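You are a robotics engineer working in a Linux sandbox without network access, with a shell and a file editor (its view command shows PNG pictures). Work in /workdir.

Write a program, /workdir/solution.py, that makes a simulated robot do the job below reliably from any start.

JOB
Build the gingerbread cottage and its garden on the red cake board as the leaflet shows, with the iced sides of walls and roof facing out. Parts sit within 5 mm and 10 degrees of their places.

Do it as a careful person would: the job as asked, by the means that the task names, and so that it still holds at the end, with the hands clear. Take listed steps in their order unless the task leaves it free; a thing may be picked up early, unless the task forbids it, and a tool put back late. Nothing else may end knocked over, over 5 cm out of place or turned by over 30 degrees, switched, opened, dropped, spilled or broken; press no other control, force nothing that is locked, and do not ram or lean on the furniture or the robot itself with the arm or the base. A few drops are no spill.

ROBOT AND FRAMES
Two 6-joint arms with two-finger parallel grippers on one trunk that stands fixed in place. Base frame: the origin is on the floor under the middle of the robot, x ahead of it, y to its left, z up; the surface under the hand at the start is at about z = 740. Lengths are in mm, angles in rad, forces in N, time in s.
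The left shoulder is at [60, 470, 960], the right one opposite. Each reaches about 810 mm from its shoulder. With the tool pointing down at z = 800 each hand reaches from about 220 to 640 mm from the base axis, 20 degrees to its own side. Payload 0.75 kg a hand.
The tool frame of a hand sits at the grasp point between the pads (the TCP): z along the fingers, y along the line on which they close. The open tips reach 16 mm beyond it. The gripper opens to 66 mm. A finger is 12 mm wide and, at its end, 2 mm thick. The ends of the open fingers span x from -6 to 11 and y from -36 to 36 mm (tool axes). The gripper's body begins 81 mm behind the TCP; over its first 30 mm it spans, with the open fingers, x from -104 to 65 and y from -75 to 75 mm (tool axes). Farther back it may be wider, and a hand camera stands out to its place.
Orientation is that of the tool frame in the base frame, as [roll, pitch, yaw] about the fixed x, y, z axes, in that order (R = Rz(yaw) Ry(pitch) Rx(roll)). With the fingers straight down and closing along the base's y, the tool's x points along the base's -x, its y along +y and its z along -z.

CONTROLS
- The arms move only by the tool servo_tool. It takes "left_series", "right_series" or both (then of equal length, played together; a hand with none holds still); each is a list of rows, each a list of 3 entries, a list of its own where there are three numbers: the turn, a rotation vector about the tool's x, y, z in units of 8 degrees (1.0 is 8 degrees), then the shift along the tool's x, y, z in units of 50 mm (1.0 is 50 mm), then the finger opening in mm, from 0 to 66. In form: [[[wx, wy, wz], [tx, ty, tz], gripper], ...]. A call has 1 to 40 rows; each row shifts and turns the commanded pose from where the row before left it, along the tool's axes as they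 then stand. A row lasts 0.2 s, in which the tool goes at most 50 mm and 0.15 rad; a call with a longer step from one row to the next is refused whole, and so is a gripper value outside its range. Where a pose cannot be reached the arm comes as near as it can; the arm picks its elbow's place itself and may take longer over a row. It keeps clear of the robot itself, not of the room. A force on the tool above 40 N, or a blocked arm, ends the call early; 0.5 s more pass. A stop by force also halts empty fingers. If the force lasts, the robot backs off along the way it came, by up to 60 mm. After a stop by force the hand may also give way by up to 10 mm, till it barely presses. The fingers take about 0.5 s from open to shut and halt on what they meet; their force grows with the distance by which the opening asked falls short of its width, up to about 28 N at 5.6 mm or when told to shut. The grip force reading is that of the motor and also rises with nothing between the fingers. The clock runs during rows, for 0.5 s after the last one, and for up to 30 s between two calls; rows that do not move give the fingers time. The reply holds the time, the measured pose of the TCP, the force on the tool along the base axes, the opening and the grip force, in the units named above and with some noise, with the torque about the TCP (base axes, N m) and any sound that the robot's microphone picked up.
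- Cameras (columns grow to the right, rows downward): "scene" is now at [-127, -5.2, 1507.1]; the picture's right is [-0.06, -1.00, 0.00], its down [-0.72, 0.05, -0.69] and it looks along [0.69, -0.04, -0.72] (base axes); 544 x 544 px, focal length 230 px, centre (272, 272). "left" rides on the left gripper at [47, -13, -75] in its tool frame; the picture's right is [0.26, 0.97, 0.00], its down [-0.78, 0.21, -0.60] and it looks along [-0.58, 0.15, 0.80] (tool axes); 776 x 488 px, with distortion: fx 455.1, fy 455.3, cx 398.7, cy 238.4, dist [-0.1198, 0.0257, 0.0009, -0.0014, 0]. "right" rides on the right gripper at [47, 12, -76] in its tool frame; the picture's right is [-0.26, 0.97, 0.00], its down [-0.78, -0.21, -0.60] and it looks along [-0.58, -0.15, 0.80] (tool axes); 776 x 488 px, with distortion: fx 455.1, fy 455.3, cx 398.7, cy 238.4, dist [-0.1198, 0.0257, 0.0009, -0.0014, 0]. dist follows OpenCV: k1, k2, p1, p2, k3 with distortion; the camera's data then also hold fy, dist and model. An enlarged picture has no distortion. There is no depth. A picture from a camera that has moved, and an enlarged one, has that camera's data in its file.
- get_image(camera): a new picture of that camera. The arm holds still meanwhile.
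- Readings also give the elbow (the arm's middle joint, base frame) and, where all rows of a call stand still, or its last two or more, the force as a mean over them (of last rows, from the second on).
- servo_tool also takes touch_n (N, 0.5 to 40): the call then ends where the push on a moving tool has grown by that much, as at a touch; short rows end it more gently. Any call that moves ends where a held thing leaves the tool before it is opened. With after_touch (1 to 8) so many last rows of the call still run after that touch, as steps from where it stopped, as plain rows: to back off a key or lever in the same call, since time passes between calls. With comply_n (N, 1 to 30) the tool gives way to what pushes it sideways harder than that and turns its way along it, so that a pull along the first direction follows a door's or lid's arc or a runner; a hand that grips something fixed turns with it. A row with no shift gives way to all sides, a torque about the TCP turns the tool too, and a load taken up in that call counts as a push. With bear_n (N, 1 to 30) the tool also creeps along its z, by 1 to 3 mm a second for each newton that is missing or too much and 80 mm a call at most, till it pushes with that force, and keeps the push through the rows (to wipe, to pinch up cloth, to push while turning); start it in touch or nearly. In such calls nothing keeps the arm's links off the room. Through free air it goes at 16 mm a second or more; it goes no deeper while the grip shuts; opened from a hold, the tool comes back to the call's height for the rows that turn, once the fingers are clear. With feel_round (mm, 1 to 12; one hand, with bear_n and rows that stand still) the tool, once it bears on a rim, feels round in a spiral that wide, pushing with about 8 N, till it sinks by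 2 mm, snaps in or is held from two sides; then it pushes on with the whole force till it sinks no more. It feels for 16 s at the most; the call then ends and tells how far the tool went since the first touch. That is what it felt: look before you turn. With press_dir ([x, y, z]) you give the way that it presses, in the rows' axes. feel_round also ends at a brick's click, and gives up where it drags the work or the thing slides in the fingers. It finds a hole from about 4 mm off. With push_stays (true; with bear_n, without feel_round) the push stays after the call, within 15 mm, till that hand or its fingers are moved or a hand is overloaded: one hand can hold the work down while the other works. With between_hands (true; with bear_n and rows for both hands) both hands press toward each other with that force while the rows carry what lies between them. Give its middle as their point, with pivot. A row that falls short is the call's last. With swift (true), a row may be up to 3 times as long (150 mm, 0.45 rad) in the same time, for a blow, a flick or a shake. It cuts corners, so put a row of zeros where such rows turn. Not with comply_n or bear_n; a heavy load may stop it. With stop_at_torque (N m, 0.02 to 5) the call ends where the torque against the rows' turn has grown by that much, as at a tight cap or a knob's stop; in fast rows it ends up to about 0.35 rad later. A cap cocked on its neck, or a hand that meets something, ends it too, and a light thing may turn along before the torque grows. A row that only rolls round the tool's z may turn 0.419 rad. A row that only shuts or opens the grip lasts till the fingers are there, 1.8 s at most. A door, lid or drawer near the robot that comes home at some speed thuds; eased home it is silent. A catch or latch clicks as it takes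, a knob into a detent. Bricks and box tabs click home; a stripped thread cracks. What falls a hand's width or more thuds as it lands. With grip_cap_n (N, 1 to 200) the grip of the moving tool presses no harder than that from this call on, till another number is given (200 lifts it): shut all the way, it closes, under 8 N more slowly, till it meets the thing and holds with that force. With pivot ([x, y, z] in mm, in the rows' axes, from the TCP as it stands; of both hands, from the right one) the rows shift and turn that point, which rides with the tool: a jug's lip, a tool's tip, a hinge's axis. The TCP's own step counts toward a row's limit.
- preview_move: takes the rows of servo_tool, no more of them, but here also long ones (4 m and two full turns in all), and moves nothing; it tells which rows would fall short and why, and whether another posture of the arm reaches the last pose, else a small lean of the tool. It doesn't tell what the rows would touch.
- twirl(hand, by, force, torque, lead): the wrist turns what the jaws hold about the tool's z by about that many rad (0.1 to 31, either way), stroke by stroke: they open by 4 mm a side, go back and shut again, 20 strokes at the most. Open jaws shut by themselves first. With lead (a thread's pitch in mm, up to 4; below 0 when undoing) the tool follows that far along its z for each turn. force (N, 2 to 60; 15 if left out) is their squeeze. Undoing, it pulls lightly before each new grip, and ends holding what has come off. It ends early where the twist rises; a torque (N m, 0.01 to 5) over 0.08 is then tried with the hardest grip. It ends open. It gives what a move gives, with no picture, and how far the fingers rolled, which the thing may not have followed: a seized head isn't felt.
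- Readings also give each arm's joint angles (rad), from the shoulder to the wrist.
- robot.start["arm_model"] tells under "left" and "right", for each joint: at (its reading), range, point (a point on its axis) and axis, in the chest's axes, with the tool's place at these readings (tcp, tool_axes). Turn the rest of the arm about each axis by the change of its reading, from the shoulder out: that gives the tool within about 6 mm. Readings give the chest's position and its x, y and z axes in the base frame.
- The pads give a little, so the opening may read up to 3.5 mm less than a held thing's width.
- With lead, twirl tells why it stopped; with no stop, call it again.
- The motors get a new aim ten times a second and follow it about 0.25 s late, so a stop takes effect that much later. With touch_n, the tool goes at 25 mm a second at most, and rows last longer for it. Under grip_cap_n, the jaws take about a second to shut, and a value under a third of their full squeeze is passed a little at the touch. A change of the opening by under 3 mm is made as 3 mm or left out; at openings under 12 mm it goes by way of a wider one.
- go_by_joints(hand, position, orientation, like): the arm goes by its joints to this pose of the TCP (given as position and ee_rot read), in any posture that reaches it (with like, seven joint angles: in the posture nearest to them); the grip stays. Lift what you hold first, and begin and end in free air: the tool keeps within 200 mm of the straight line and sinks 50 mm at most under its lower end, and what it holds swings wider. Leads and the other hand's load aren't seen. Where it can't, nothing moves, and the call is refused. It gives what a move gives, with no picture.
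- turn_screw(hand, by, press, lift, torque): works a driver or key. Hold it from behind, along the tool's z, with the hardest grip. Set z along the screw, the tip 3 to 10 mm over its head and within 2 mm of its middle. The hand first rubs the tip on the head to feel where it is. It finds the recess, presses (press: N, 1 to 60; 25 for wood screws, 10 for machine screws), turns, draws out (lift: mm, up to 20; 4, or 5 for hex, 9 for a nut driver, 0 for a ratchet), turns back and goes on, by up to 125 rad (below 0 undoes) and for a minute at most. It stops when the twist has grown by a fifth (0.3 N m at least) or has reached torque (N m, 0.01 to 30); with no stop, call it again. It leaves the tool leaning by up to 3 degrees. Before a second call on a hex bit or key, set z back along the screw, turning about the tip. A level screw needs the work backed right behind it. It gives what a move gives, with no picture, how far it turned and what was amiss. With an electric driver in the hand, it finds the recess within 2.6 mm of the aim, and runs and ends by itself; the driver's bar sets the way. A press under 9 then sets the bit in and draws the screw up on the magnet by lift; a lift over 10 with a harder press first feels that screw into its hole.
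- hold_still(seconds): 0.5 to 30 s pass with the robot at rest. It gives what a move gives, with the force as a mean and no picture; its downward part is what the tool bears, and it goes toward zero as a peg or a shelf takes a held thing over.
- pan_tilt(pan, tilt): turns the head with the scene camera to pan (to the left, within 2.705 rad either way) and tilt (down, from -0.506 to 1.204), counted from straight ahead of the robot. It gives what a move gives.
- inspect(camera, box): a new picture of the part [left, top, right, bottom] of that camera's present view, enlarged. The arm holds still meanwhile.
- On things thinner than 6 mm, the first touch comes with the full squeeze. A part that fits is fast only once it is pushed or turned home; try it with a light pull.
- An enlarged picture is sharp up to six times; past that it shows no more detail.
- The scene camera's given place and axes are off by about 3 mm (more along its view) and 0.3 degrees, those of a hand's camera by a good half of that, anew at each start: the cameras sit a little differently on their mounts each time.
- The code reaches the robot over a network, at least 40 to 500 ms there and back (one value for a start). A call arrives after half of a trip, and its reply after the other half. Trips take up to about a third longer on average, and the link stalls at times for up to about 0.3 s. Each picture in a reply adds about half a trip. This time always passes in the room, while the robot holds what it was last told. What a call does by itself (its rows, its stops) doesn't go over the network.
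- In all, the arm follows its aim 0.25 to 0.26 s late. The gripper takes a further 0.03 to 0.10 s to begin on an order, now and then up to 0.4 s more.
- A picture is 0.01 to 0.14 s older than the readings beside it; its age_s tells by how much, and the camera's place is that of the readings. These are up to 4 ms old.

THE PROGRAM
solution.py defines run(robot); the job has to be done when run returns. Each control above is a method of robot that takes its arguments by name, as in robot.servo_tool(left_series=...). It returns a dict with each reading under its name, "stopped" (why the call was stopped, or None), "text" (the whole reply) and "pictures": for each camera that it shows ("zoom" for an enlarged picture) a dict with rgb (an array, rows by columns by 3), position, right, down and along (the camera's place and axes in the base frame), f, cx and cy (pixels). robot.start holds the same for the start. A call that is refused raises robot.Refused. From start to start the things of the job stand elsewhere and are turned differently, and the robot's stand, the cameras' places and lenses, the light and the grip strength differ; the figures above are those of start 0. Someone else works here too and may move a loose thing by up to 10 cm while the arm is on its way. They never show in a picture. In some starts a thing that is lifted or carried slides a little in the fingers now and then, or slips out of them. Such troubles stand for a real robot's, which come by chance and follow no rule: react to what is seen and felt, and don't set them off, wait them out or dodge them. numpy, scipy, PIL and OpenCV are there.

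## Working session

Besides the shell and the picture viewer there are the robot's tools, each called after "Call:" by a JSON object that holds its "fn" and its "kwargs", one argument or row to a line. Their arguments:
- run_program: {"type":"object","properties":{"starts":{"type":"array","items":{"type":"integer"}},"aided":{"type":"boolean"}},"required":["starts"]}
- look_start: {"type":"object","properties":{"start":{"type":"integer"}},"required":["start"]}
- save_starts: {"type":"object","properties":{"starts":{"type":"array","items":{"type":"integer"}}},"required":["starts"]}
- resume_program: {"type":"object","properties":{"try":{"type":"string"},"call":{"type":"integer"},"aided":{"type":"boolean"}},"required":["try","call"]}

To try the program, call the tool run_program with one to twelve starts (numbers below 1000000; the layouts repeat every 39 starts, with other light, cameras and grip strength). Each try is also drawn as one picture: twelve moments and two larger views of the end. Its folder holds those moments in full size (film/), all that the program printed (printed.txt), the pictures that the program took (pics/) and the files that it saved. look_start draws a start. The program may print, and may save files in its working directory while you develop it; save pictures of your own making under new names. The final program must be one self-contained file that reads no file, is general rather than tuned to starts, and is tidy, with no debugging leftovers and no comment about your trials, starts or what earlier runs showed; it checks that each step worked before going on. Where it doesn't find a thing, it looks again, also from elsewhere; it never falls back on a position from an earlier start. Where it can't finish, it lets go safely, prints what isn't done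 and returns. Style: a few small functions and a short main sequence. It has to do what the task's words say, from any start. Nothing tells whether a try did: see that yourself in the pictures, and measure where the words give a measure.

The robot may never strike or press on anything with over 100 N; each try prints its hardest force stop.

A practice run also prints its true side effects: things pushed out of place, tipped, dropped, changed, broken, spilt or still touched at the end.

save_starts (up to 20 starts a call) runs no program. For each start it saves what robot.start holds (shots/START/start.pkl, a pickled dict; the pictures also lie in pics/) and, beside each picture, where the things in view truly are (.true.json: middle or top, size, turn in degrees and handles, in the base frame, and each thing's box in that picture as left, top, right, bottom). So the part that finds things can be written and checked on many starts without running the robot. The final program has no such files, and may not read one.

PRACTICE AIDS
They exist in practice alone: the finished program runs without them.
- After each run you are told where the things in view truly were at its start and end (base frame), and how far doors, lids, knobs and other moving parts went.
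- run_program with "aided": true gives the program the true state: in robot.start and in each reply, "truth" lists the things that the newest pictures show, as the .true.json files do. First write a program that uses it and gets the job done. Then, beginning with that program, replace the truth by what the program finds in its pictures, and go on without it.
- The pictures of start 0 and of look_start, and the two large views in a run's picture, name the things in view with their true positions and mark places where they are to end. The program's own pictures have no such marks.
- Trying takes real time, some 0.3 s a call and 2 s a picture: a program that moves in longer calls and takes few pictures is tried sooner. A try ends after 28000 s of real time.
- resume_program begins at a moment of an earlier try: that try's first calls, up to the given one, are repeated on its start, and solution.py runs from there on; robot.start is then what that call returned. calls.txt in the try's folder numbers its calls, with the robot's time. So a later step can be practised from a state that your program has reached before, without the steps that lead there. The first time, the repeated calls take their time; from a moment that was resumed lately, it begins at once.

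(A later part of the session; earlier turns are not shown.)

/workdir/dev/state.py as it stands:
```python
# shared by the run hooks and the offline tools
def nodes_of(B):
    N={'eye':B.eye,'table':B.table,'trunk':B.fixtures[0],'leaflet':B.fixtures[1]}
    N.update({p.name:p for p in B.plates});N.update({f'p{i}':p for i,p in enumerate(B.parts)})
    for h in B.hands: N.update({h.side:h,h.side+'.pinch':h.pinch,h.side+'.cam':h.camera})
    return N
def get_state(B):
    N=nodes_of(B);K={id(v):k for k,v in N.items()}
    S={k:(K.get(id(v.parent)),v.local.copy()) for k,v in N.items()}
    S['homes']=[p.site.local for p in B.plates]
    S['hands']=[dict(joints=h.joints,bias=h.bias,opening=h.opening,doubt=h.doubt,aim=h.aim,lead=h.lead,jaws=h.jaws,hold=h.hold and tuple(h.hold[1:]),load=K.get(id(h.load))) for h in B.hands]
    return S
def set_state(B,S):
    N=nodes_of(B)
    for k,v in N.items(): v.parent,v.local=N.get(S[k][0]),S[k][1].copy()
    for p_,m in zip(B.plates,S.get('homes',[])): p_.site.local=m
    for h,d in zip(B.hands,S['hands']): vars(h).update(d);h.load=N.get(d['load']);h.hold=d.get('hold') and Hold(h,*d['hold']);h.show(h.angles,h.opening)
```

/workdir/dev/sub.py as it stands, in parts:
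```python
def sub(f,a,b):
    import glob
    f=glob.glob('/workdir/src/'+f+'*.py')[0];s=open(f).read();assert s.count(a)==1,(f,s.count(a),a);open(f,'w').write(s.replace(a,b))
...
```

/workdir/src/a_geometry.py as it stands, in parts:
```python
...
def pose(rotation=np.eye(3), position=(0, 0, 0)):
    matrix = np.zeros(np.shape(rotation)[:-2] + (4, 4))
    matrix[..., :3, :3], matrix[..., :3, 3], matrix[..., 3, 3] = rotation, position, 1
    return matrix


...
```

```bash
cd /workdir && cat dev/hooks.py dev/fake.py dev/build.py; ls dev
```

```text
# ================================================================ DEV HOOKS
import pickle as _pk, time as _tm, traceback as _tb, os as _os, functools as _ft
cv2.setNumThreads(1)
np.set_printoptions(precision=1,suppress=True,linewidth=250)
_D=dict(n=0,t=0,B=None,truth=None,log=None,pk=None)
def _say(*a):
    print(f"[{_D['n']} {_D['t']:.0f}s]",*a,file=_D['log'],flush=True)
def _rec(**k): _pk.dump(dict(k,n=_D['n'],t=_D['t']),_D['pk']);_D['pk'].flush()
class _Robot:
    def __init__(s,r): s.r=r;s.start=r.start;s.Refused=r.Refused
    def __getattr__(s,name):
        def call(**k):
            r=getattr(s.r,name)(**k);_D['n']+=1;_D['t']=r.get('t',_D['t'])
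            if r.get('truth'): _D['truth']=r['truth']
            for p_ in r['pictures'].values(): p_['n']=_D['n']
            odd=[l for l in r['text'].split('\n') if any(w in l for w in('heard','stopped','reach','body'))]
            if odd: _say('!!',odd)
            if name!='inspect': _rec(kind='call',name=name,r={a:b for a,b in r.items() if a not in('pictures','text','truth')},aims=[h.aim for h in _D['B'].hands] if _D['B'] else None,ways=[h.lead for h in _D['B'].hands] if _D['B'] else None,side=[a[0] for a in k if 'series' in a])
            return r
        return call
def _wrap(owner,name,around):
    f=owner[name] if isinstance(owner,dict) else getattr(owner,name)
    g=_ft.wraps(f)(lambda *a,**k: around(f,*a,**k))
    owner.__setitem__(name,g) if isinstance(owner,dict) else setattr(owner,name,g)
def _init(f,s,*a): f(s,*a);_D['B']=s
_wrap(Bench,'__init__',_init)
def _view(f,s,camera,picture): f(s,camera,picture);s.n=picture.get('n')
_wrap(View,'__init__',_view)
def _dev(a,b):
    d=inv(a)@b;return np.r_[b[:3,3]-a[:3,3],np.degrees(a[:3,:3]@rotation_vector(d))]
def _fit(f,views,bodies,sought,subject,steady={}):
    B=_D['B'];pre=get_state(B);K={id(v):k for k,v in nodes_of(B).items()};p0={n:n.pose for n in sought};t=_tm.process_time();s0=subject.pose@shift(*subject.shape.middle)
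    fit=f(views,bodies,sought,subject,steady)
    tr=''
    if _D['truth'] and subject in B.parts and subject.parent:
        c=min(_D['truth'],key=lambda t:norm(np.array(t['centre'])-subject.centre));tr=f"est-true {subject.centre-c['centre']} tilt {c['tilt']}"
    _rec(kind='fit',pre=pre,post=get_state(B),views=[(K[id(v.camera)],v.n) for v in views],sought={K[id(n)]:s for n,s in sought.items()},steady={K[id(n)]:s for n,s in steady.items()},subject=K.get(id(subject)),truth=_D['truth'],support=fit.support(subject))
    _say(f"   fit {subject.name} sup {fit.support(subject):.2f} agr",' '.join(f'{fit.agreement(v):.2f}' for v in views),f"w{fit.sigmas[0]/list(sought.values())[0][0] if sought else 0:.0f} cpu {_tm.process_time()-t:.1f}",'moved',_dev(s0,subject.pose@shift(*subject.shape.middle)),
         ' '.join(f'{K[id(n)]} {_dev(p0[n],n.pose) if n in B.hands else _dev(pre[K[id(n)]][1],n.local)}' for n in sought if n is not subject),tr)
    return fit
_wrap(globals(),'careful_fit',_fit)
def _fp(f,s,plate):
    r=f(s,plate);_say(f'plate {plate.name} at {plate.pose[:2,3]} off home {_dev(plate.site.pose,plate.pose)}');return r
_wrap(Bench,'find_plate',_fp)
def _steer(f,s,target,*a,**k):
    d=_dev(s.pose,target);n=_D['n'];f(s,target,*a,**k);_say(f'   steer {s.side} {d} left {_dev(target,s.pose)} calls {_D["n"]-n}')
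_wrap(Hand,'steer',_steer)
def _home(f,s,target,points=PAD[None],*a):
    n=_D['n'];f(s,target,points,*a);m=shift(*points.mean(0));_say(f'   home {s.side} left {_dev(target@m,s.pose@m)} calls {_D["n"]-n}')
_wrap(Hand,'home_in',_home)
def _travel(f,s,hand,tool,*a):
    n=_D['n'];t=_tm.process_time();f(s,hand,tool,*a)
    if n!=_D['n']: _say(f'   travel {hand.side} to {tool[:3,3]} z {np.round(tool[:3,2]*10)} left {_dev(tool,hand.pose)} q {np.round(hand.joints*10)} bias {np.degrees(hand.bias)} cpu {_tm.process_time()-t:.1f}')
_wrap(Bench,'travel',_travel)
def _plan(f,s,part,site,*a):
    t=_tm.process_time();plan,to=f(s,part,site,*a)
    if a: _say('relaxed',a);return plan,to
    _say(f"plan {part.name} {plan.hold.hand.side} cost {plan.cost:.1f} pad {apply(plan.hold.tool,PAD)} w {plan.hold.width}",f'-> pad {apply(plan.taker.tool,PAD)}' if plan.taker else '',f'STOPOVER {to.pose[:3,3]} {to.pose[:3,2]}'*(to is not site),f'cpu {_tm.process_time()-t:.1f}');return plan,to
_wrap(Bench,'plan',_plan)
def _grip(f,s,o):
    n=_D['n'];f(s,o)
    if n!=_D['n'] and o==0: _say(f'   shut {s.side} {s.opening}')
_wrap(Hand,'grip',_grip)
def _misfit(f,*a): r=f(*a);_say(f'      misfit h {r[0].mean():.1f} max {r[0].max():.1f} aside {r[1]:.1f}');return r
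_wrap(globals(),'misfit',_misfit)
def _named(f,*a,**k):
    _say(f.__name__,*[x.name for x in a if isinstance(x,Body)])
    try: return f(*a,**k)
    except Setback as e: _say('SETBACK',f.__name__,e);raise
for _n in('pick_up','hand_over','ease_in','let_go','drag','set_down'):
    if _n in globals(): _wrap(globals(),_n,_named)
def _advance(f,*a,**k):
    try: return f(*a,**k)
    except Setback as e: _say('SETBACK',e);raise
_wrap(globals(),'advance',_advance)
def _install(f,B,part,*a):
    i=B.parts.index(part)
    if ONLY is not None and i not in ONLY: return True
    t=_D['t'];r=f(B,part,*a);m=shift(*part.shape.middle);_say('=====' if _D['t']>t else '-----',i,part.name,f"{_D['t']-t:.0f}s",_dev(min(part.site.pose@part.turns,key=lambda a:gap(a,part.pose)[1])@m,part.pose@m));return r
_wrap(globals(),'install',_install)
_wrap(Bench,'find',_advance)
def _snaps(f,s,body,hands):
    _D['views']=f(s,body,hands);_D['pre']=get_state(s);return _D['views']
_wrap(Bench,'snaps',_snaps)
def _identify(f,s,part,spot):
    t=_tm.process_time();former=(part.parent is not None,part.pose);r=f(s,part,spot);K={id(v):k for k,v in nodes_of(s).items()};tr=''
    if _D['truth']:
        c=min(_D['truth'],key=lambda t:norm(np.array(t['centre'])-part.centre));tr=f"est-true {part.centre-c['centre']} tilt {c['tilt']} {c['name']}"
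    _rec(kind='fit',what='identify',spot=spot,former=former,pre=_D['pre'],post=get_state(s),views=[(K[id(v.camera)],v.n) for v in _D['views']],subject=K[id(part)],truth=_D['truth'],support=0,ok=r)
    _say(f'identify {part.name} {r} at {part.centre} tilt {np.degrees(np.arccos(part.pose[2,2])):.0f} on',part.parent and part.parent.name,f'cpu {_tm.process_time()-t:.1f}',tr);return r
_wrap(Bench,'identify',_identify)
_run=run
def run(robot):
    _D['log']=open('dev.log','w');_D['pk']=open('dev.pkl','wb');_pk.dump(robot.start,open('start.pkl','wb'))
    try: (globals().get('experiment') or _run)(_Robot(robot))
    except Exception: _say(_tb.format_exc());print(_tb.format_exc()[-700:])
    _say('END cpu',_tm.process_time());_rec(kind='end',post=get_state(_D['B']))
# a kinematic stand-in for the robot, to catch plain bugs: fake.py START
import sys;sys.path.insert(0,'/workdir/dev')
from lib import *
import pt
n=int(sys.argv[1]);os.makedirs('/workdir/tmp/fake',exist_ok=True);os.chdir('/workdir/tmp/fake')
from pt import *
class Fake:
    Refused=ZeroDivisionError
    def __init__(s,n):
        s.start=R(n).start;s.W=setup(n);s.t=0;rng=np.random.default_rng(n)
        s.cmd={h.side:tool_pose(h.side,h.joints) for h in s.W.hands}
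        for h in s.W.hands: h.nudge(rng.normal(size=6)*[.7,.7,.7,2,2,2])
        for part in s.W.parts:
            if not part.parent: part.put(s.W.tray.pose@shift(rng.uniform(-130,-90),rng.uniform(-100,100)),s.W.tray)
    def reply(s):
        r=dict(stopped=None,text='',t=s.t,pictures={})
        for h in s.W.hands: r[h.side+'_joint angles']=np.insert(h.joints.round(3),2,0);r[h.side+'_opening']=h.opening;r[h.side+'_position']=tool_pose(h.side,h.joints)[:3,3]
        return r
    def servo_tool(s,**k):
        for h in s.W.hands:
            for w,t,g in k.get(h.side+'_series',[]):
                assert norm(w)*8<=8.59 and norm(t)<=1,(w,t)
                s.cmd[h.side]=s.cmd[h.side]@pose(Rotation.from_rotvec(np.radians(8)*np.array(w)).as_matrix(),np.array(t)*50);s.t+=.2
                q=joints_for(h.side,s.cmd[h.side]);rr=norm((apply(s.cmd[h.side],-HAND*Z)-SHOULDER[h.side])[:2]);b=np.array([4.2,max(0.026*rr,8),5.8,2,1,5])/1000;h.joints=h.joints.clip(q-b,q+b)
                if g==0 and not h.load:
                    for part in s.W.parts+s.W.plates:
                        if part.shape.radius>150 and h.opening<30: continue
                        c=apply(inv(h.pose)@part.pose,part.shape.cloud)-PAD;c=c[(abs(c[:,0])<5)&(abs(c[:,2])<5)&(abs(c[:,1])<h.opening/2-5*(part in s.W.plates))]
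                        if len(c): h.load=part;h.opening=part.grasps.widths[0] if part in s.W.plates else np.ptp(c[:,1]);part.put(part.pose,h);break
                    else: h.opening=0
                elif g:
                    if h.load and h.load.parent is h: h.load.put(h.load.pose,s.W.table if h.load in s.W.plates else s.W.board)
                    h.load=None;h.opening=g
                h.show(h.angles,h.opening)
        s.t+=.7;return s.reply()
    def inspect(s,camera,box):
        cam={'scene':s.W.eye,'left':s.W.hands[0].camera,'right':s.W.hands[1].camera}[camera];z=cam.whole.size[0]/(box[2]-box[0]);cx,cy=(cam.whole.centre-box[:2])*z
        pic=dict(rgb=cam.whole.rgb,f=cam.whole.focal*z,cx=cx,cy=cy);keys,col,_=View(cam,pic).render(s.W.bodies(),1);pic['rgb']=cv2.GaussianBlur(col[keys&0xFFFF],(0,0),.8).astype(np.uint8)
        return dict(stopped=None,text='',pictures={'zoom':pic})
ns={};exec(compile(open('/workdir/solution.py').read(),'solution.py','exec'),ns);ns['run'](Fake(n))
# build.py dev [ONLY] [extra file] | final
import sys,re;sys.path.insert(0,'/workdir/dev')
from lib import *
s=source()
s=re.sub(r"\bp\('(\w+)', (-?[\d.]+)\)",lambda m:'%g'%round(PARAMS.get(m[1],float(m[2])),1),s)
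if sys.argv[1]=='dev':
    s="import os\nfor _k in('OMP_NUM_THREADS','OPENBLAS_NUM_THREADS'): os.environ[_k]='1'\n"+s+f"\nONLY={sys.argv[2] if len(sys.argv)>2 else None}\n"+open('/workdir/dev/state.py').read()+open('/workdir/dev/hooks.py').read()+''.join(open(f).read() for f in sys.argv[3:])
open('/workdir/solution.py','w').write(s);compile(s,'solution.py','exec');print(len(s.split('\n')),'lines')
ba.py
ba2.py
base.py
bench.py
bench2.py
build.py
crop.py
descents.py
e1.py
e2.py
e3.py
e4.py
e5.py
fake.py
forces.py
hooks.py
idt.py
jr.py
k2.py
kin.py
layouts.pkl
layouts.py
lg.sh
lib.py
mont.py
montage.py
params.json
pt.py
pt2.py
pt3.py
pt4.py
pts.py
rec.py
seg.sh
seq.py
state.py
sub.py
tip.py
vt.py
x1.py
x2.py
x3.py
x4.py
```

```bash
cd /workdir && python dev/build.py dev "[8,11,12,13,15,17,18]" && (timeout 500 python dev/fake.py 17; grep -v "^\[[0-9]* [0-9]*s\]    " tmp/fake/dev.log | cut -c1-200 | tail -70)
```

```text
2006 lines
elf.bodies(hand))), pace=38)
                ~~~~~^^^^^^^^^^^^^^^^^^^^^^^^^^^^^^^^^^^^^^^^^^
  File "solution.py", line 1260, in route
    ends = escape(start), escape(goal)
           ~~~~~~^^^^^^^
  File "solution.py", line 1254, in escape
    trials = joints_for(hand.side, pose(position=15 * unit(RANDOM.normal(size=(40, 3)))) @ tool_pose(hand.side, angles))
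                                   ~~~~^^^^^^^^^^^^^^^^^^^^^^^^^^^^^^^^^^^^^^^^^^^^^^^^^
  File "solution.py", line 39, in pose
    matrix[..., :3, :3], matrix[..., :3, 3], matrix[..., 3, 3] = rotation, position, 1
                         ~~~~~~^^^^^^^^^^^^
ValueError: could not broadcast input array from shape (40,3) into shape (3,)

[0 0s] Traceback (most recent call last):
  File "solution.py", line 2003, in run
    try: (globals().get('experiment') or _run)(_Robot(robot))
         ~~~~~~~~~~~~~~~~~~~~~~~~~~~~~~~~~~~~~^^^^^^^^^^^^^^^
  File "solution.py", line 1881, in run
    bench.survey()
    ~~~~~~~~~~~~^^
  File "solution.py", line 1427, in survey
    self.park(*self.hands)
    ~~~~~~~~~^^^^^^^^^^^^^
  File "solution.py", line 1417, in park
    self.travel(hand, frame(-Z, -X, SHOULDER[hand.side] + (240, 0, 50)))
    ~~~~~~~~~~~^^^^^^^^^^^^^^^^^^^^^^^^^^^^^^^^^^^^^^^^^^^^^^^^^^^^^^^^^
  File "solution.py", line 1931, in <lambda>
    g=_ft.wraps(f)(lambda *a,**k: around(f,*a,**k))
                                  ~~~~~~^^^^^^^^^^
  File "solution.py", line 1960, in _travel
    n=_D['n'];t=_tm.process_time();f(s,hand,tool,*a)
                                   ~^^^^^^^^^^^^^^^^
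  File "solution.py", line 1409, in travel
    hand.follow(route(hand, goal, Obstacles(self.bodies(hand))), pace=38)
                ~~~~~^^^^^^^^^^^^^^^^^^^^^^^^^^^^^^^^^^^^^^^^^^
  File "solution.py", line 1260, in route
    ends = escape(start), escape(goal)
           ~~~~~~^^^^^^^
  File "solution.py", line 1254, in escape
    trials = joints_for(hand.side, pose(position=15 * unit(RANDOM.normal(size=(40, 3)))) @ tool_pose(hand.side, angles))
                                   ~~~~^^^^^^^^^^^^^^^^^^^^^^^^^^^^^^^^^^^^^^^^^^^^^^^^^
  File "solution.py", line 39, in pose
    matrix[..., :3, :3], matrix[..., :3, 3], matrix[..., 3, 3] = rotation, position, 1
                         ~~~~~~^^^^^^^^^^^^
ValueError: could not broadcast input array from shape (40,3) into shape (3,)

[0 0s] END cpu 2.503160369
```

```bash
cd /workdir && cat dev/sub.py && cat > tmp/ed.py <<'EOF'
import sys;sys.path.insert(0,'/workdir/dev')
from sub import *
sub('a',"matrix = np.zeros(np.shape(rotation)[:-2] + (4, 4))","matrix = np.zeros((np.shape(rotation)[:-2] or np.shape(position)[:-1]) + (4, 4))")
EOF
python tmp/ed.py; python dev/build.py dev "[8,11,12,13,15,17,18]" && (timeout 500 python dev/fake.py 17; grep -v "^\[[0-9]* [0-9]*s\]    " tmp/fake/dev.log | cut -c1-200 | tail -70)
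```

```text
def sub(f,a,b):
    import glob
    f=glob.glob('/workdir/src/'+f+'*.py')[0];s=open(f).read();assert s.count(a)==1,(f,s.count(a),a);open(f,'w').write(s.replace(a,b))
def between(f,a,b,new):
    import glob
    f=glob.glob('/workdir/src/'+f+'*.py')[0];s=open(f).read();assert s.count(a)==1,(f,a);i=s.index(a);j=s.index(b,i) if b else len(s);open(f,'w').write(s[:i]+new+s[j:])
2006 lines
Not in place: side wall, side wall, door gable, window gable, door, roof panel, roof panel, chimney, tree, tree, fence, purple gumdrop.
[4 7s] plate board at [435. -85.] off home [435. -85. 752.   0.   0.   0.]
[5 7s] plate rack at [428.9 196.9] off home [428.9 196.9 752.    0.   -0.   -3. ]
[6 7s] plate tray at [ 425.4 -375. ] off home [ 425.4 -375.   752.    -0.    -0.    -0. ]
[29 27s] identify lollipop True at [ 363.  -261.1  757. ] tilt 74 on table cpu 3.3 
[34 41s] identify lollipop True at [ 537.  -360.1  759. ] tilt 81 on tray cpu 3.2 
[41 53s] identify purple gumdrop True at [ 335.2 -308.6  761.9] tilt 0 on tray cpu 4.7 
[46 65s] identify purple gumdrop True at [ 392.9 -339.   761.9] tilt 0 on tray cpu 5.9 
[51 78s] identify yellow gumdrop True at [ 319.8 -473.7  761.9] tilt 0 on tray cpu 4.3 
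[56 92s] identify yellow gumdrop True at [ 296.8 -361.6  761.7] tilt 0 on tray cpu 6.4 
[58 99s] plate board at [435. -85.] off home [-0.  0.  0. -0. -0. -0.]
[59 99s] plate rack at [428.9 197. ] off home [ 0.  0. -0.  0. -0. -0.]
[60 99s] plan tree right cost 1.3 pad [ 3.4 -0.  41.4] w 6   cpu 1.2
[60 99s] pick_up tree
[75 116s] plan tree right cost 0.1 pad [ 3.4  0.  41.4] w 6   cpu 0.0
[75 116s] ease_in tree right site
[93 134s] let_go right
[99 138s] ===== 8 tree 39s [ 0.1  0.  -1.   0.   0.  -0. ]
[100 138s] plan lollipop right cost 0.5 pad [ 0.   0.  52.5] w 21   cpu 4.4
[101 144s] pick_up lollipop
[122 162s] plan lollipop right cost 0.0 pad [ 0.2 -0.  52.5] w 21   cpu 0.1
[122 162s] ease_in lollipop right site
[144 181s] let_go right
[153 196s] plate board at [435. -85.] off home [ 0.  0.  0.  0. -0. -0.]
[154 196s] plate rack at [429. 197.] off home [ 0.  0. -0.  0. -0. -0.]
[155 196s] plate tray at [ 425.4 -375.1] off home [ 0. -0.  0. -0.  0.  0.]
[156 196s] ===== 11 lollipop 58s [ 0.   0.1 -0.9  0.1 -0.1 -0.5]
[157 196s] plan lollipop right cost 1.2 pad [ 0.  -0.  52.5] w 21   cpu 3.6
[157 196s] pick_up lollipop
[177 213s] plan lollipop right cost 0.6 pad [ 0.1  0.  52.5] w 21   cpu 0.0
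[177 213s] ease_in lollipop right site
[198 233s] let_go right
[204 236s] ===== 12 lollipop 41s [-0.   0.1 -0.9  0.1  0.   1.8]
[208 248s] plate board at [435. -85.] off home [ 0.  0.  0.  0. -0.  0.]
[209 248s] plate rack at [429. 197.] off home [ 0.1  0.  -0.   0.  -0.  -0. ]
[210 248s] plate tray at [ 425.4 -375.1] off home [ 0. -0.  0. -0.  0.  0.]
[211 248s] plan fence right cost 1.2 pad [ 0.5 -0.  24.3] w 6   cpu 3.6
[211 248s] pick_up fence
[226 263s] plan fence right cost 0.0 pad [ 0.5 -0.  24.3] w 6   cpu 0.0
[226 263s] ease_in fence right site
[244 281s] let_go right
[250 285s] ===== 13 fence 48s [ 0.2 -0.1 -1.  -0.   0.3 -0.1]
[251 285s] plan purple gumdrop right cost 0.5 pad [ 0.   0.  11.5] w 17.5   cpu 3.7
[252 291s] pick_up purple gumdrop
[268 313s] plan purple gumdrop right cost 0.3 pad [-0.1  0.1 11.4] w 17.5   cpu 0.1
[268 313s] ease_in purple gumdrop right site
[285 326s] let_go right
[291 330s] ===== 15 purple gumdrop 45s [-0.1  0.1 -1.  -0.2 -0.3 -1.5]
[294 339s] plate rack at [429. 197.] off home [ 0.1  0.  -0.   0.  -0.  -0. ]
[295 339s] plate board at [435. -85.] off home [ 0.  0.  0.  0. -0. -0.]
[296 339s] plan yellow gumdrop right cost 0.6 pad [ 0.   0.  11.5] w 17.5   cpu 4.3
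[296 339s] pick_up yellow gumdrop
[310 352s] plan yellow gumdrop right cost 0.3 pad [ 0.   0.  11.3] w 17.5   cpu 0.1
[310 352s] ease_in yellow gumdrop right site
[328 371s] let_go right
[334 375s] ===== 17 yellow gumdrop 36s [-0.  -0.3 -1.4  0.2 -0.1 -0.1]
[335 375s] plan yellow gumdrop right cost 0.8 pad [ 0.   0.  11.5] w 17.5   cpu 3.6
[336 382s] pick_up yellow gumdrop
[349 395s] plan yellow gumdrop right cost 0.3 pad [ 0.  -0.1 11.4] w 17.5   cpu 0.1
[349 395s] ease_in yellow gumdrop right site
[367 411s] let_go right
[373 415s] ===== 18 yellow gumdrop 41s [ 0.1  0.2 -0.9  0.2  0.2 -0.8]
[376 426s] ----- 8 tree 0s [ 0.1  0.  -1.1  0.   0.1  0. ]
[377 426s] ----- 11 lollipop 0s [-0.   0.1 -0.9  0.2 -0.1 -0.2]
[378 426s] ----- 12 lollipop 0s [-0.1  0.1 -0.8  0.1 -0.   1.7]
[379 426s] ----- 13 fence 0s [ 0.2 -0.1 -1.   0.   0.3 -0. ]
[380 426s] ----- 15 purple gumdrop 0s [-0.1  0.1 -1.  -0.1 -0.3 -1.5]
[381 426s] ----- 17 yellow gumdrop 0s [-0.  -0.2 -1.4  0.3 -0.1 -0.1]
[382 426s] ----- 18 yellow gumdrop 0s [ 0.1  0.2 -0.9  0.2  0.3 -0.8]
[382 426s] END cpu 95.015041653
```

```bash
cd /workdir && python dev/build.py dev None
```

```text
2006 lines
```

Call:
{"fn": "run_program", "kwargs": {
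  "starts": [0,34,29,21,25,26,7,5,3,10,16,24],
  "aided": true
}}

```text
start 0: the program ran to its end; ended at 2509 s after 1600 calls; force stops 1, the hardest at 40 N; side effects: none; picture: runs/020_start0/film.png
truly, at the start (base frame, mm): gingerbread side wall middle [440.0, 185.0, 785.0], turned -87.0 degrees; gingerbread side wall middle [494.0, 188.0, 785.0], turned -87.0 degrees; gingerbread door gable middle [656.0, 197.0, 807.0], turned -87.0 degrees; gingerbread window gable middle [710.0, 201.0, 807.0], turned -87.0 degrees; gingerbread roof panel middle [548.0, 191.0, 798.0], turned -87.0 degrees; gingerbread roof panel middle [602.0, 194.0, 798.0], turned -87.0 degrees; gingerbread chimney middle [534.0, 301.0, 771.0], turned -87.0 degrees; tree cookie middle [645.0, -300.0, 788.0], turned -90.0 degrees; tree cookie middle [645.0, -375.0, 788.0], turned -90.0 degrees; tree cookie middle [645.0, -450.0, 788.0], turned -90.0 degrees; lollipop middle [432.0, -262.0, 756.0], turned 172.0 degrees; lollipop middle [720.0, -409.0, 759.0], turned -3.0 degrees; gingerbread fence middle [515.0, -325.0, 770.0], turned -90.0 degrees; gingerbread fence middle [515.0, -425.0, 770.0], turned -90.0 degrees; gumdrop middle [614.0, -336.0, 762.0], turned 156.0 degrees; gumdrop middle [573.0, -359.0, 762.0], turned -88.0 degrees
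truly, at the end (base frame, mm): gingerbread side wall middle [634.0, -33.0, 785.0], turned 179.0 degrees; gingerbread side wall middle [633.0, -123.0, 785.0], turned -1.0 degrees; gingerbread door gable middle [588.0, -78.0, 807.0], turned -91.0 degrees; gingerbread window gable middle [677.0, -79.0, 807.0], turned 89.0 degrees; sugar door middle [565.0, -96.0, 773.0], turned -1.0 degrees; gingerbread roof panel middle [633.0, -40.0, 834.0], turned 179.0 degrees; gingerbread roof panel middle [633.0, -116.0, 834.0], turned -1.0 degrees; gingerbread chimney middle [632.0, -79.0, 875.0], turned -91.0 degrees; tree cookie middle [672.0, -188.0, 788.0], turned -91.0 degrees; tree cookie middle [605.0, 30.0, 788.0], turned -91.0 degrees; tree cookie middle [675.0, 29.0, 788.0], turned -91.0 degrees; lollipop middle [542.0, -171.0, 783.0], turned -141.0 degrees; gingerbread fence middle [484.0, -173.0, 770.0], turned -91.0 degrees; gingerbread fence middle [487.0, 20.0, 770.0], turned -90.0 degrees; gumdrop middle [527.0, -107.0, 762.0], turned 150.0 degrees; gumdrop middle [527.0, -46.0, 762.0], turned 19.0 degrees
Setback: the purple gumdrop is not where it was thought to be.
Setback: stopped in row 8 (left hand): the force on the tool passed its limit at 40 N (the readings are from after the stop); the commanded pose is now the measured one.
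All parts are in their places.

start 34: the program ran to its end; ended at 3213 s after 1962 calls; force stops 1, the hardest at 40 N; side effects: none; picture: runs/020_start34/film.png
truly, at the start (base frame, mm): gingerbread side wall middle [441.0, 166.0, 785.0], turned -87.0 degrees; gingerbread side wall middle [495.0, 169.0, 785.0], turned -87.0 degrees; gingerbread door gable middle [657.0, 178.0, 807.0], turned -87.0 degrees; gingerbread window gable middle [711.0, 181.0, 807.0], turned -87.0 degrees; gingerbread roof panel middle [549.0, 172.0, 798.0], turned -87.0 degrees; gingerbread roof panel middle [603.0, 175.0, 798.0], turned -87.0 degrees; gingerbread chimney middle [535.0, 282.0, 771.0], turned -87.0 degrees; tree cookie middle [645.0, -300.0, 788.0], turned -90.0 degrees; tree cookie middle [645.0, -375.0, 788.0], turned -90.0 degrees; tree cookie middle [645.0, -450.0, 788.0], turned -90.0 degrees; lollipop middle [595.0, -254.0, 753.0], turned -123.0 degrees; lollipop middle [494.0, -494.0, 754.0], turned -131.0 degrees; gingerbread fence middle [515.0, -325.0, 770.0], turned -90.0 degrees; gingerbread fence middle [515.0, -425.0, 770.0], turned -90.0 degrees; gumdrop middle [431.0, -209.0, 749.0], turned -64.0 degrees; gumdrop middle [696.0, -375.0, 762.0], turned 18.0 degrees
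truly, at the end (base frame, mm): gingerbread side wall middle [633.0, -46.0, 785.0], turned 179.0 degrees; gingerbread door gable middle [588.0, -90.0, 807.0], turned -91.0 degrees; gingerbread window gable middle [678.0, -91.0, 807.0], turned 89.0 degrees; gingerbread roof panel middle [635.0, -53.0, 834.0], turned 179.0 degrees; gingerbread roof panel middle [633.0, -129.0, 834.0], turned -1.0 degrees; gingerbread chimney middle [633.0, -91.0, 875.0], turned -91.0 degrees; tree cookie middle [672.0, -200.0, 788.0], turned -91.0 degrees; tree cookie middle [610.0, 17.0, 788.0], turned -91.0 degrees; tree cookie middle [674.0, 17.0, 788.0], turned -91.0 degrees; lollipop middle [544.0, 4.0, 783.0], turned -23.0 degrees; gingerbread fence middle [484.0, -187.0, 770.0], turned -91.0 degrees; gingerbread fence middle [486.0, 7.0, 770.0], turned -90.0 degrees; gumdrop middle [526.0, -60.0, 762.0], turned -22.0 degrees; gumdrop middle [484.0, -59.0, 762.0], turned 10.0 degrees; sweets rack middle [575.0, -375.0, 754.0], turned -90.0 degrees
Setback: stopped in row 2 (right hand): the force on the tool passed its limit at 40 N (the readings are from after the stop); the commanded pose is now the measured one.
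Setback: stopped in row 5 (right hand): the held thing left the tool; the commanded pose is now the measured one.
Setback: the fingers missed the lollipop.
Setback: the fingers missed the lollipop.
Setback: the fingers missed the lollipop.
Setback: stopped in row 8 (right hand): the held thing left the tool; the commanded pose is now the measured one.
Setback: no way to bring the tree to its place.
Setback: no way to bring the tree to its place.
Setback: no way to bring the tree to its place.
Setback: no way to bring the tree to its place.
Setback: no way to bring the tree to its place.
Setback: no way to bring the tree to its place.
Setback: no way to bring the tree to its place.
Setback: no way to bring the tree to its place.
Setback: no way to bring the tree to its place.
Setback: no way to bring the tree to its place.
Setback: no way to bring the tree to its place.
Setback: no way to bring the tree to its place.
Setback: no way to bring the tree to its place.
Setback: no way to bring the tree to its place.
Setback: no way to bring the tree to its place.
Setback: no way to bring the tree to its place.
Setback: no way to bring the tree to its place.
Setback: no way to bring the tree to its place.
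Setback: no way to bring the tree to its place.
Setback: no way to bring the tree to its place.
Setback: no way to bring the tree to its place.
Setback: no way to bring the tree to its place.
Setback: no way to bring the tree to its place.
Setback: no way to bring the tree to its place.
Setback: no way to bring the tree to its place.
Stopped: the tree could not be set in its place.
Not in place: tree.

start 29: the program ran to its end; ended at 3935 s after 2220 calls; force stops 1, the hardest at 40 N; side effects: none; picture: runs/020_start29/film.png
truly, at the start (base frame, mm): gingerbread side wall middle [390.0, 222.0, 785.0], turned -87.0 degrees; gingerbread side wall middle [444.0, 225.0, 785.0], turned -87.0 degrees; gingerbread door gable middle [606.0, 232.0, 807.0], turned -87.0 degrees; gingerbread window gable middle [660.0, 235.0, 807.0], turned -87.0 degrees; sugar door middle [410.0, 333.0, 773.0], turned 3.0 degrees; gingerbread roof panel middle [498.0, 227.0, 798.0], turned -87.0 degrees; gingerbread roof panel middle [552.0, 230.0, 798.0], turned -87.0 degrees; gingerbread chimney middle [485.0, 337.0, 771.0], turned -87.0 degrees; tree cookie middle [595.0, -250.0, 788.0], turned -90.0 degrees; tree cookie middle [595.0, -325.0, 788.0], turned -90.0 degrees; tree cookie middle [595.0, -400.0, 788.0], turned -90.0 degrees; lollipop middle [437.0, -284.0, 760.0], turned -27.0 degrees; lollipop middle [549.0, -397.0, 759.0], turned 3.0 degrees; gingerbread fence middle [465.0, -275.0, 770.0], turned -90.0 degrees; gingerbread fence middle [465.0, -375.0, 770.0], turned -90.0 degrees; gumdrop middle [506.0, -193.0, 750.0], turned -25.0 degrees
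truly, at the end (base frame, mm): gingerbread side wall middle [584.0, 8.0, 785.0], turned 179.0 degrees; gingerbread side wall middle [583.0, -81.0, 785.0], turned -1.0 degrees; gingerbread door gable middle [539.0, -36.0, 807.0], turned -91.0 degrees; gingerbread window gable middle [628.0, -37.0, 807.0], turned 90.0 degrees; sugar door middle [515.0, -54.0, 773.0], turned -1.0 degrees; gingerbread roof panel middle [585.0, 2.0, 834.0], turned 180.0 degrees; gingerbread roof panel middle [584.0, -74.0, 834.0], turned 0.0 degrees; gingerbread chimney middle [584.0, -36.0, 875.0], turned -90.0 degrees; tree cookie middle [622.0, -145.0, 788.0], turned -91.0 degrees; tree cookie middle [555.0, 72.0, 788.0], turned -90.0 degrees; tree cookie middle [625.0, 72.0, 788.0], turned -91.0 degrees; lollipop middle [489.0, -129.0, 783.0], turned 3.0 degrees; gingerbread fence middle [435.0, -131.0, 770.0], turned 88.0 degrees; gingerbread fence middle [438.0, 63.0, 770.0], turned 90.0 degrees; gumdrop middle [477.0, -65.0, 762.0], turned 32.0 degrees; gumdrop middle [478.0, -5.0, 761.0], turned -168.0 degrees
Setback: stopped in row 2 (right hand): the force on the tool passed its limit at 40 N (the readings are from after the stop); the commanded pose is now the measured one.
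Setback: the door is not where it was thought to be.
Setback: the lollipop has caught on its way in.
Setback: the purple gumdrop is not where it was thought to be.
Setback: the purple gumdrop is not to be found.
Setback: the purple gumdrop is not to be found.
Setback: the purple gumdrop is not to be found.
Setback: the purple gumdrop is not where it was thought to be.
Setback: the purple gumdrop is not where it was thought to be.
Setback: the purple gumdrop has caught on its way in.
Setback: the left arm fell short.
All parts are in their places.

start 21: the program ran to its end; ended at 1463 s after 927 calls; force stops 1, the hardest at 42 N; side effects: cottage chimney broken; picture: runs/020_start21/film.png
truly, at the start (base frame, mm): gingerbread side wall middle [294.0, 338.0, 785.0], turned -94.0 degrees; gingerbread side wall middle [348.0, 334.0, 785.0], turned -94.0 degrees; gingerbread door gable middle [509.0, 324.0, 807.0], turned -94.0 degrees; gingerbread window gable middle [563.0, 320.0, 807.0], turned -94.0 degrees; sugar door middle [326.0, 446.0, 773.0], turned -4.0 degrees; gingerbread roof panel middle [402.0, 331.0, 798.0], turned -94.0 degrees; gingerbread roof panel middle [456.0, 327.0, 798.0], turned -94.0 degrees; gingerbread chimney middle [379.0, 446.0, 771.0], turned 176.0 degrees; tree cookie middle [495.0, -150.0, 788.0], turned -90.0 degrees; tree cookie middle [495.0, -225.0, 788.0], turned -90.0 degrees; tree cookie middle [495.0, -300.0, 788.0], turned -90.0 degrees; lollipop middle [452.0, -164.0, 759.0], turned 31.0 degrees; lollipop middle [528.0, -215.0, 759.0], turned 155.0 degrees; gingerbread fence middle [365.0, -175.0, 770.0], turned -90.0 degrees; gingerbread fence middle [365.0, -275.0, 770.0], turned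 -90.0 degrees; gumdrop middle [260.0, -88.0, 749.0], turned -131.0 degrees
truly, at the end (base frame, mm): gingerbread side wall middle [480.0, 109.0, 785.0], turned 180.0 degrees; gingerbread side wall middle [480.0, 20.0, 785.0], turned -1.0 degrees; gingerbread door gable middle [434.0, 64.0, 807.0], turned -90.0 degrees; gingerbread window gable middle [524.0, 64.0, 807.0], turned 90.0 degrees; sugar door middle [412.0, 45.0, 773.0], turned 180.0 degrees; gingerbread roof panel middle [481.0, 102.0, 834.0], turned 179.0 degrees; gingerbread roof panel middle [481.0, 26.0, 835.0], turned -1.0 degrees; gingerbread chimney middle [330.0, -151.0, 769.0], turned -71.0 degrees; tree cookie middle [495.0, -150.0, 788.0], turned -90.0 degrees; tree cookie middle [495.0, -225.0, 788.0], turned -90.0 degrees; tree cookie middle [495.0, -300.0, 788.0], turned -90.0 degrees; lollipop middle [452.0, -164.0, 759.0], turned 31.0 degrees; lollipop middle [528.0, -215.0, 759.0], turned 155.0 degrees; gingerbread fence middle [365.0, -175.0, 770.0], turned -90.0 degrees; gingerbread fence middle [365.0, -275.0, 770.0], turned -90.0 degrees; gumdrop middle [260.0, -88.0, 749.0], turned -131.0 degrees
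Setback: the door is not where it was thought to be.
Setback: stopped in row 4 (left hand): the held thing left the tool; the commanded pose is now the measured one.
Setback: the fingers missed the chimney.
Setback: the fingers missed the chimney.
Setback: the chimney is not where it was thought to be.
Setback: the chimney is not where it was thought to be.
Setback: the chimney is not where it was thought to be.
Setback: the chimney is not where it was thought to be.
Setback: the chimney is not where it was thought to be.
Setback: the chimney is not where it was thought to be.
Setback: the chimney is not where it was thought to be.
Setback: the chimney is not where it was thought to be.
Setback: the chimney is not where it was thought to be.
Setback: the chimney is not where it was thought to be.
Setback: the chimney is not where it was thought to be.
Setback: the fingers missed the chimney.
Setback: the fingers missed the chimney.
Setback: the chimney has caught on its way in.
Setback: the fingers missed the chimney.
Setback: the fingers missed the chimney.
Stopped: the chimney could not be set in its place.
Not in place: chimney, tree, tree, tree, lollipop, lollipop, fence, fence, purple gumdrop, purple gumdrop, yellow gumdrop, yellow gumdrop.

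start 25: the program ran to its end; ended at 2561 s after 1542 calls; force stops 0; side effects: none; picture: runs/020_start25/film.png
truly, at the start (base frame, mm): gingerbread side wall middle [390.0, 130.0, 785.0], turned -90.0 degrees; gingerbread side wall middle [444.0, 130.0, 785.0], turned -90.0 degrees; gingerbread door gable middle [606.0, 130.0, 807.0], turned -90.0 degrees; gingerbread window gable middle [660.0, 130.0, 807.0], turned -90.0 degrees; sugar door middle [415.0, 240.0, 773.0], turned 0.0 degrees; gingerbread roof panel middle [498.0, 130.0, 798.0], turned -90.0 degrees; gingerbread roof panel middle [552.0, 130.0, 798.0], turned -90.0 degrees; gingerbread chimney middle [490.0, 240.0, 771.0], turned -90.0 degrees; tree cookie middle [595.0, -350.0, 788.0], turned -90.0 degrees; tree cookie middle [595.0, -425.0, 788.0], turned -90.0 degrees; tree cookie middle [595.0, -500.0, 788.0], turned -90.0 degrees; lollipop middle [393.0, -335.0, 761.0], turned -149.0 degrees; lollipop middle [495.0, -476.0, 759.0], turned -1.0 degrees; gingerbread fence middle [465.0, -375.0, 770.0], turned -90.0 degrees; gingerbread fence middle [465.0, -475.0, 770.0], turned -90.0 degrees; gumdrop middle [499.0, -299.0, 749.0], turned 0.0 degrees
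truly, at the end (base frame, mm): gingerbread side wall middle [582.0, -89.0, 785.0], turned 180.0 degrees; gingerbread side wall middle [582.0, -178.0, 785.0], turned 0.0 degrees; gingerbread door gable middle [537.0, -133.0, 807.0], turned -90.0 degrees; gingerbread window gable middle [626.0, -134.0, 807.0], turned 90.0 degrees; sugar door middle [513.0, -153.0, 773.0], turned 0.0 degrees; gingerbread roof panel middle [582.0, -96.0, 835.0], turned 179.0 degrees; gingerbread roof panel middle [581.0, -172.0, 834.0], turned -1.0 degrees; gingerbread chimney middle [581.0, -134.0, 876.0], turned 89.0 degrees; tree cookie middle [618.0, -243.0, 788.0], turned -90.0 degrees; tree cookie middle [552.0, -26.0, 788.0], turned -90.0 degrees; tree cookie middle [629.0, -26.0, 788.0], turned -90.0 degrees; lollipop middle [491.0, -39.0, 783.0], turned 49.0 degrees; lollipop middle [492.0, -229.0, 783.0], turned -152.0 degrees; gingerbread fence middle [434.0, -230.0, 770.0], turned 90.0 degrees; gingerbread fence middle [434.0, -37.0, 770.0], turned 90.0 degrees; gumdrop middle [475.0, -163.0, 762.0], turned 142.0 degrees
Setback: no way to bring the chimney to its place.
Setback: stopped in row 9 (right hand): the held thing left the tool; the commanded pose is now the measured one.
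Setback: no way to bring the tree to its place.
Setback: no way to bring the tree to its place.
Setback: no way to bring the tree to its place.
Setback: no way to bring the tree to its place.
Setback: no way to bring the tree to its place.
Setback: no way to bring the tree to its place.
Setback: no way to bring the tree to its place.
Setback: no way to bring the tree to its place.
Setback: no way to bring the tree to its place.
Setback: no way to bring the tree to its place.
Setback: no way to bring the tree to its place.
Setback: no way to bring the tree to its place.
Setback: no way to bring the tree to its place.
Setback: no way to bring the tree to its place.
Setback: no way to bring the tree to its place.
Setback: no way to bring the tree to its place.
Setback: no way to bring the tree to its place.
Setback: no way to bring the tree to its place.
Setback: no way to bring the tree to its place.
Setback: no way to bring the tree to its place.
Setback: no way to bring the tree to its place.
Setback: no way to bring the tree to its place.
Setback: no way to bring the tree to its place.
Setback: no way to bring the tree to its place.
Setback: no way to bring the tree to its place.
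Stopped: the tree could not be set in its place.
Not in place: tree.

start 26: the program ran to its end; ended at 2456 s after 1519 calls; force stops 2, the hardest at 40 N; side effects: none; picture: runs/020_start26/film.png
truly, at the start (base frame, mm): gingerbread side wall middle [399.0, 285.0, 785.0], turned -90.0 degrees; gingerbread side wall middle [453.0, 285.0, 785.0], turned -90.0 degrees; gingerbread door gable middle [615.0, 285.0, 807.0], turned -90.0 degrees; gingerbread window gable middle [669.0, 285.0, 807.0], turned -90.0 degrees; sugar door middle [424.0, 395.0, 773.0], turned 0.0 degrees; gingerbread roof panel middle [507.0, 285.0, 798.0], turned -90.0 degrees; gingerbread roof panel middle [561.0, 285.0, 798.0], turned -90.0 degrees; gingerbread chimney middle [499.0, 395.0, 771.0], turned -90.0 degrees; tree cookie middle [584.0, -195.0, 788.0], turned -82.0 degrees; tree cookie middle [594.0, -270.0, 788.0], turned -82.0 degrees; tree cookie middle [605.0, -344.0, 788.0], turned -82.0 degrees; lollipop middle [527.0, -189.0, 759.0], turned 154.0 degrees; lollipop middle [659.0, -361.0, 758.0], turned 169.0 degrees; gingerbread fence middle [459.0, -239.0, 770.0], turned -82.0 degrees; gingerbread fence middle [473.0, -338.0, 770.0], turned -82.0 degrees; gumdrop middle [405.0, -163.0, 749.0], turned 4.0 degrees
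truly, at the end (base frame, mm): gingerbread side wall middle [585.0, 61.0, 785.0], turned -180.0 degrees; gingerbread side wall middle [584.0, -29.0, 785.0], turned 0.0 degrees; gingerbread door gable middle [540.0, 16.0, 807.0], turned -91.0 degrees; gingerbread window gable middle [630.0, 17.0, 807.0], turned 90.0 degrees; sugar door middle [516.0, -3.0, 773.0], turned 180.0 degrees; gingerbread roof panel middle [585.0, 54.0, 834.0], turned -179.0 degrees; gingerbread roof panel middle [586.0, -22.0, 835.0], turned 1.0 degrees; gingerbread chimney middle [586.0, 15.0, 875.0], turned -89.0 degrees; tree cookie middle [624.0, -92.0, 788.0], turned -90.0 degrees; tree cookie middle [548.0, 124.0, 788.0], turned -90.0 degrees; tree cookie middle [632.0, 125.0, 788.0], turned -90.0 degrees; lollipop middle [495.0, 111.0, 783.0], turned 173.0 degrees; gingerbread fence middle [437.0, -80.0, 770.0], turned -90.0 degrees; gingerbread fence middle [437.0, 114.0, 770.0], turned 90.0 degrees; biscuit rack middle [535.0, 308.0, 756.0], turned -90.0 degrees; sweets rack middle [525.0, -280.0, 754.0], turned -82.0 degrees
Setback: the door is not where it was thought to be.
Setback: the door is not where it was thought to be.
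Setback: the door is not where it was thought to be.
Setback: stopped in row 2 (right hand): the force on the tool passed its limit at 40 N (the readings are from after the stop); the commanded pose is now the measured one.
Setback: stopped in row 2 (right hand): the force on the tool passed its limit at 40 N (the readings are from after the stop); the commanded pose is now the measured one.
Setback: no way to bring the tree to its place.
Setback: no way to bring the tree to its place.
Setback: no way to bring the tree to its place.
Setback: no way to bring the tree to its place.
Setback: no way to bring the tree to its place.
Setback: no way to bring the tree to its place.
Setback: no way to bring the tree to its place.
Setback: no way to bring the tree to its place.
Setback: no way to bring the tree to its place.
Setback: no way to bring the tree to its place.
Setback: no way to bring the tree to its place.
Setback: no way to bring the tree to its place.
Setback: no way to bring the tree to its place.
Setback: no way to bring the tree to its place.
Setback: no way to bring the tree to its place.
Setback: no way to bring the tree to its place.
Setback: no way to bring the tree to its place.
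Setback: no way to bring the tree to its place.
Setback: no way to bring the tree to its place.
Setback: no way to bring the tree to its place.
Setback: no way to bring the tree to its place.
Setback: no way to bring the tree to its place.
Setback: no way to bring the tree to its place.
Setback: no way to bring the tree to its place.
Setback: no way to bring the tree to its place.
Stopped: the tree could not be set in its place.
Not in place: tree.

start 7: the program ran to its end; ended at 2238 s after 1653 calls; force stops 0; side effects: none; picture: runs/020_start7/film.png
truly, at the start (base frame, mm): gingerbread side wall middle [390.0, 230.0, 785.0], turned -90.0 degrees; gingerbread side wall middle [444.0, 230.0, 785.0], turned -90.0 degrees; gingerbread door gable middle [606.0, 230.0, 807.0], turned -90.0 degrees; gingerbread window gable middle [660.0, 230.0, 807.0], turned -90.0 degrees; sugar door middle [415.0, 340.0, 773.0], turned 0.0 degrees; gingerbread roof panel middle [498.0, 230.0, 798.0], turned -90.0 degrees; gingerbread roof panel middle [552.0, 230.0, 798.0], turned -90.0 degrees; gingerbread chimney middle [490.0, 340.0, 771.0], turned -90.0 degrees; tree cookie middle [595.0, -250.0, 788.0], turned -90.0 degrees; tree cookie middle [595.0, -325.0, 788.0], turned -90.0 degrees; tree cookie middle [595.0, -400.0, 788.0], turned -90.0 degrees; lollipop middle [550.0, -206.0, 771.0], turned 99.0 degrees; lollipop middle [539.0, -315.0, 759.0], turned 6.0 degrees; gingerbread fence middle [465.0, -275.0, 770.0], turned -90.0 degrees; gingerbread fence middle [465.0, -375.0, 770.0], turned -90.0 degrees; gumdrop middle [421.0, -244.0, 762.0], turned -136.0 degrees
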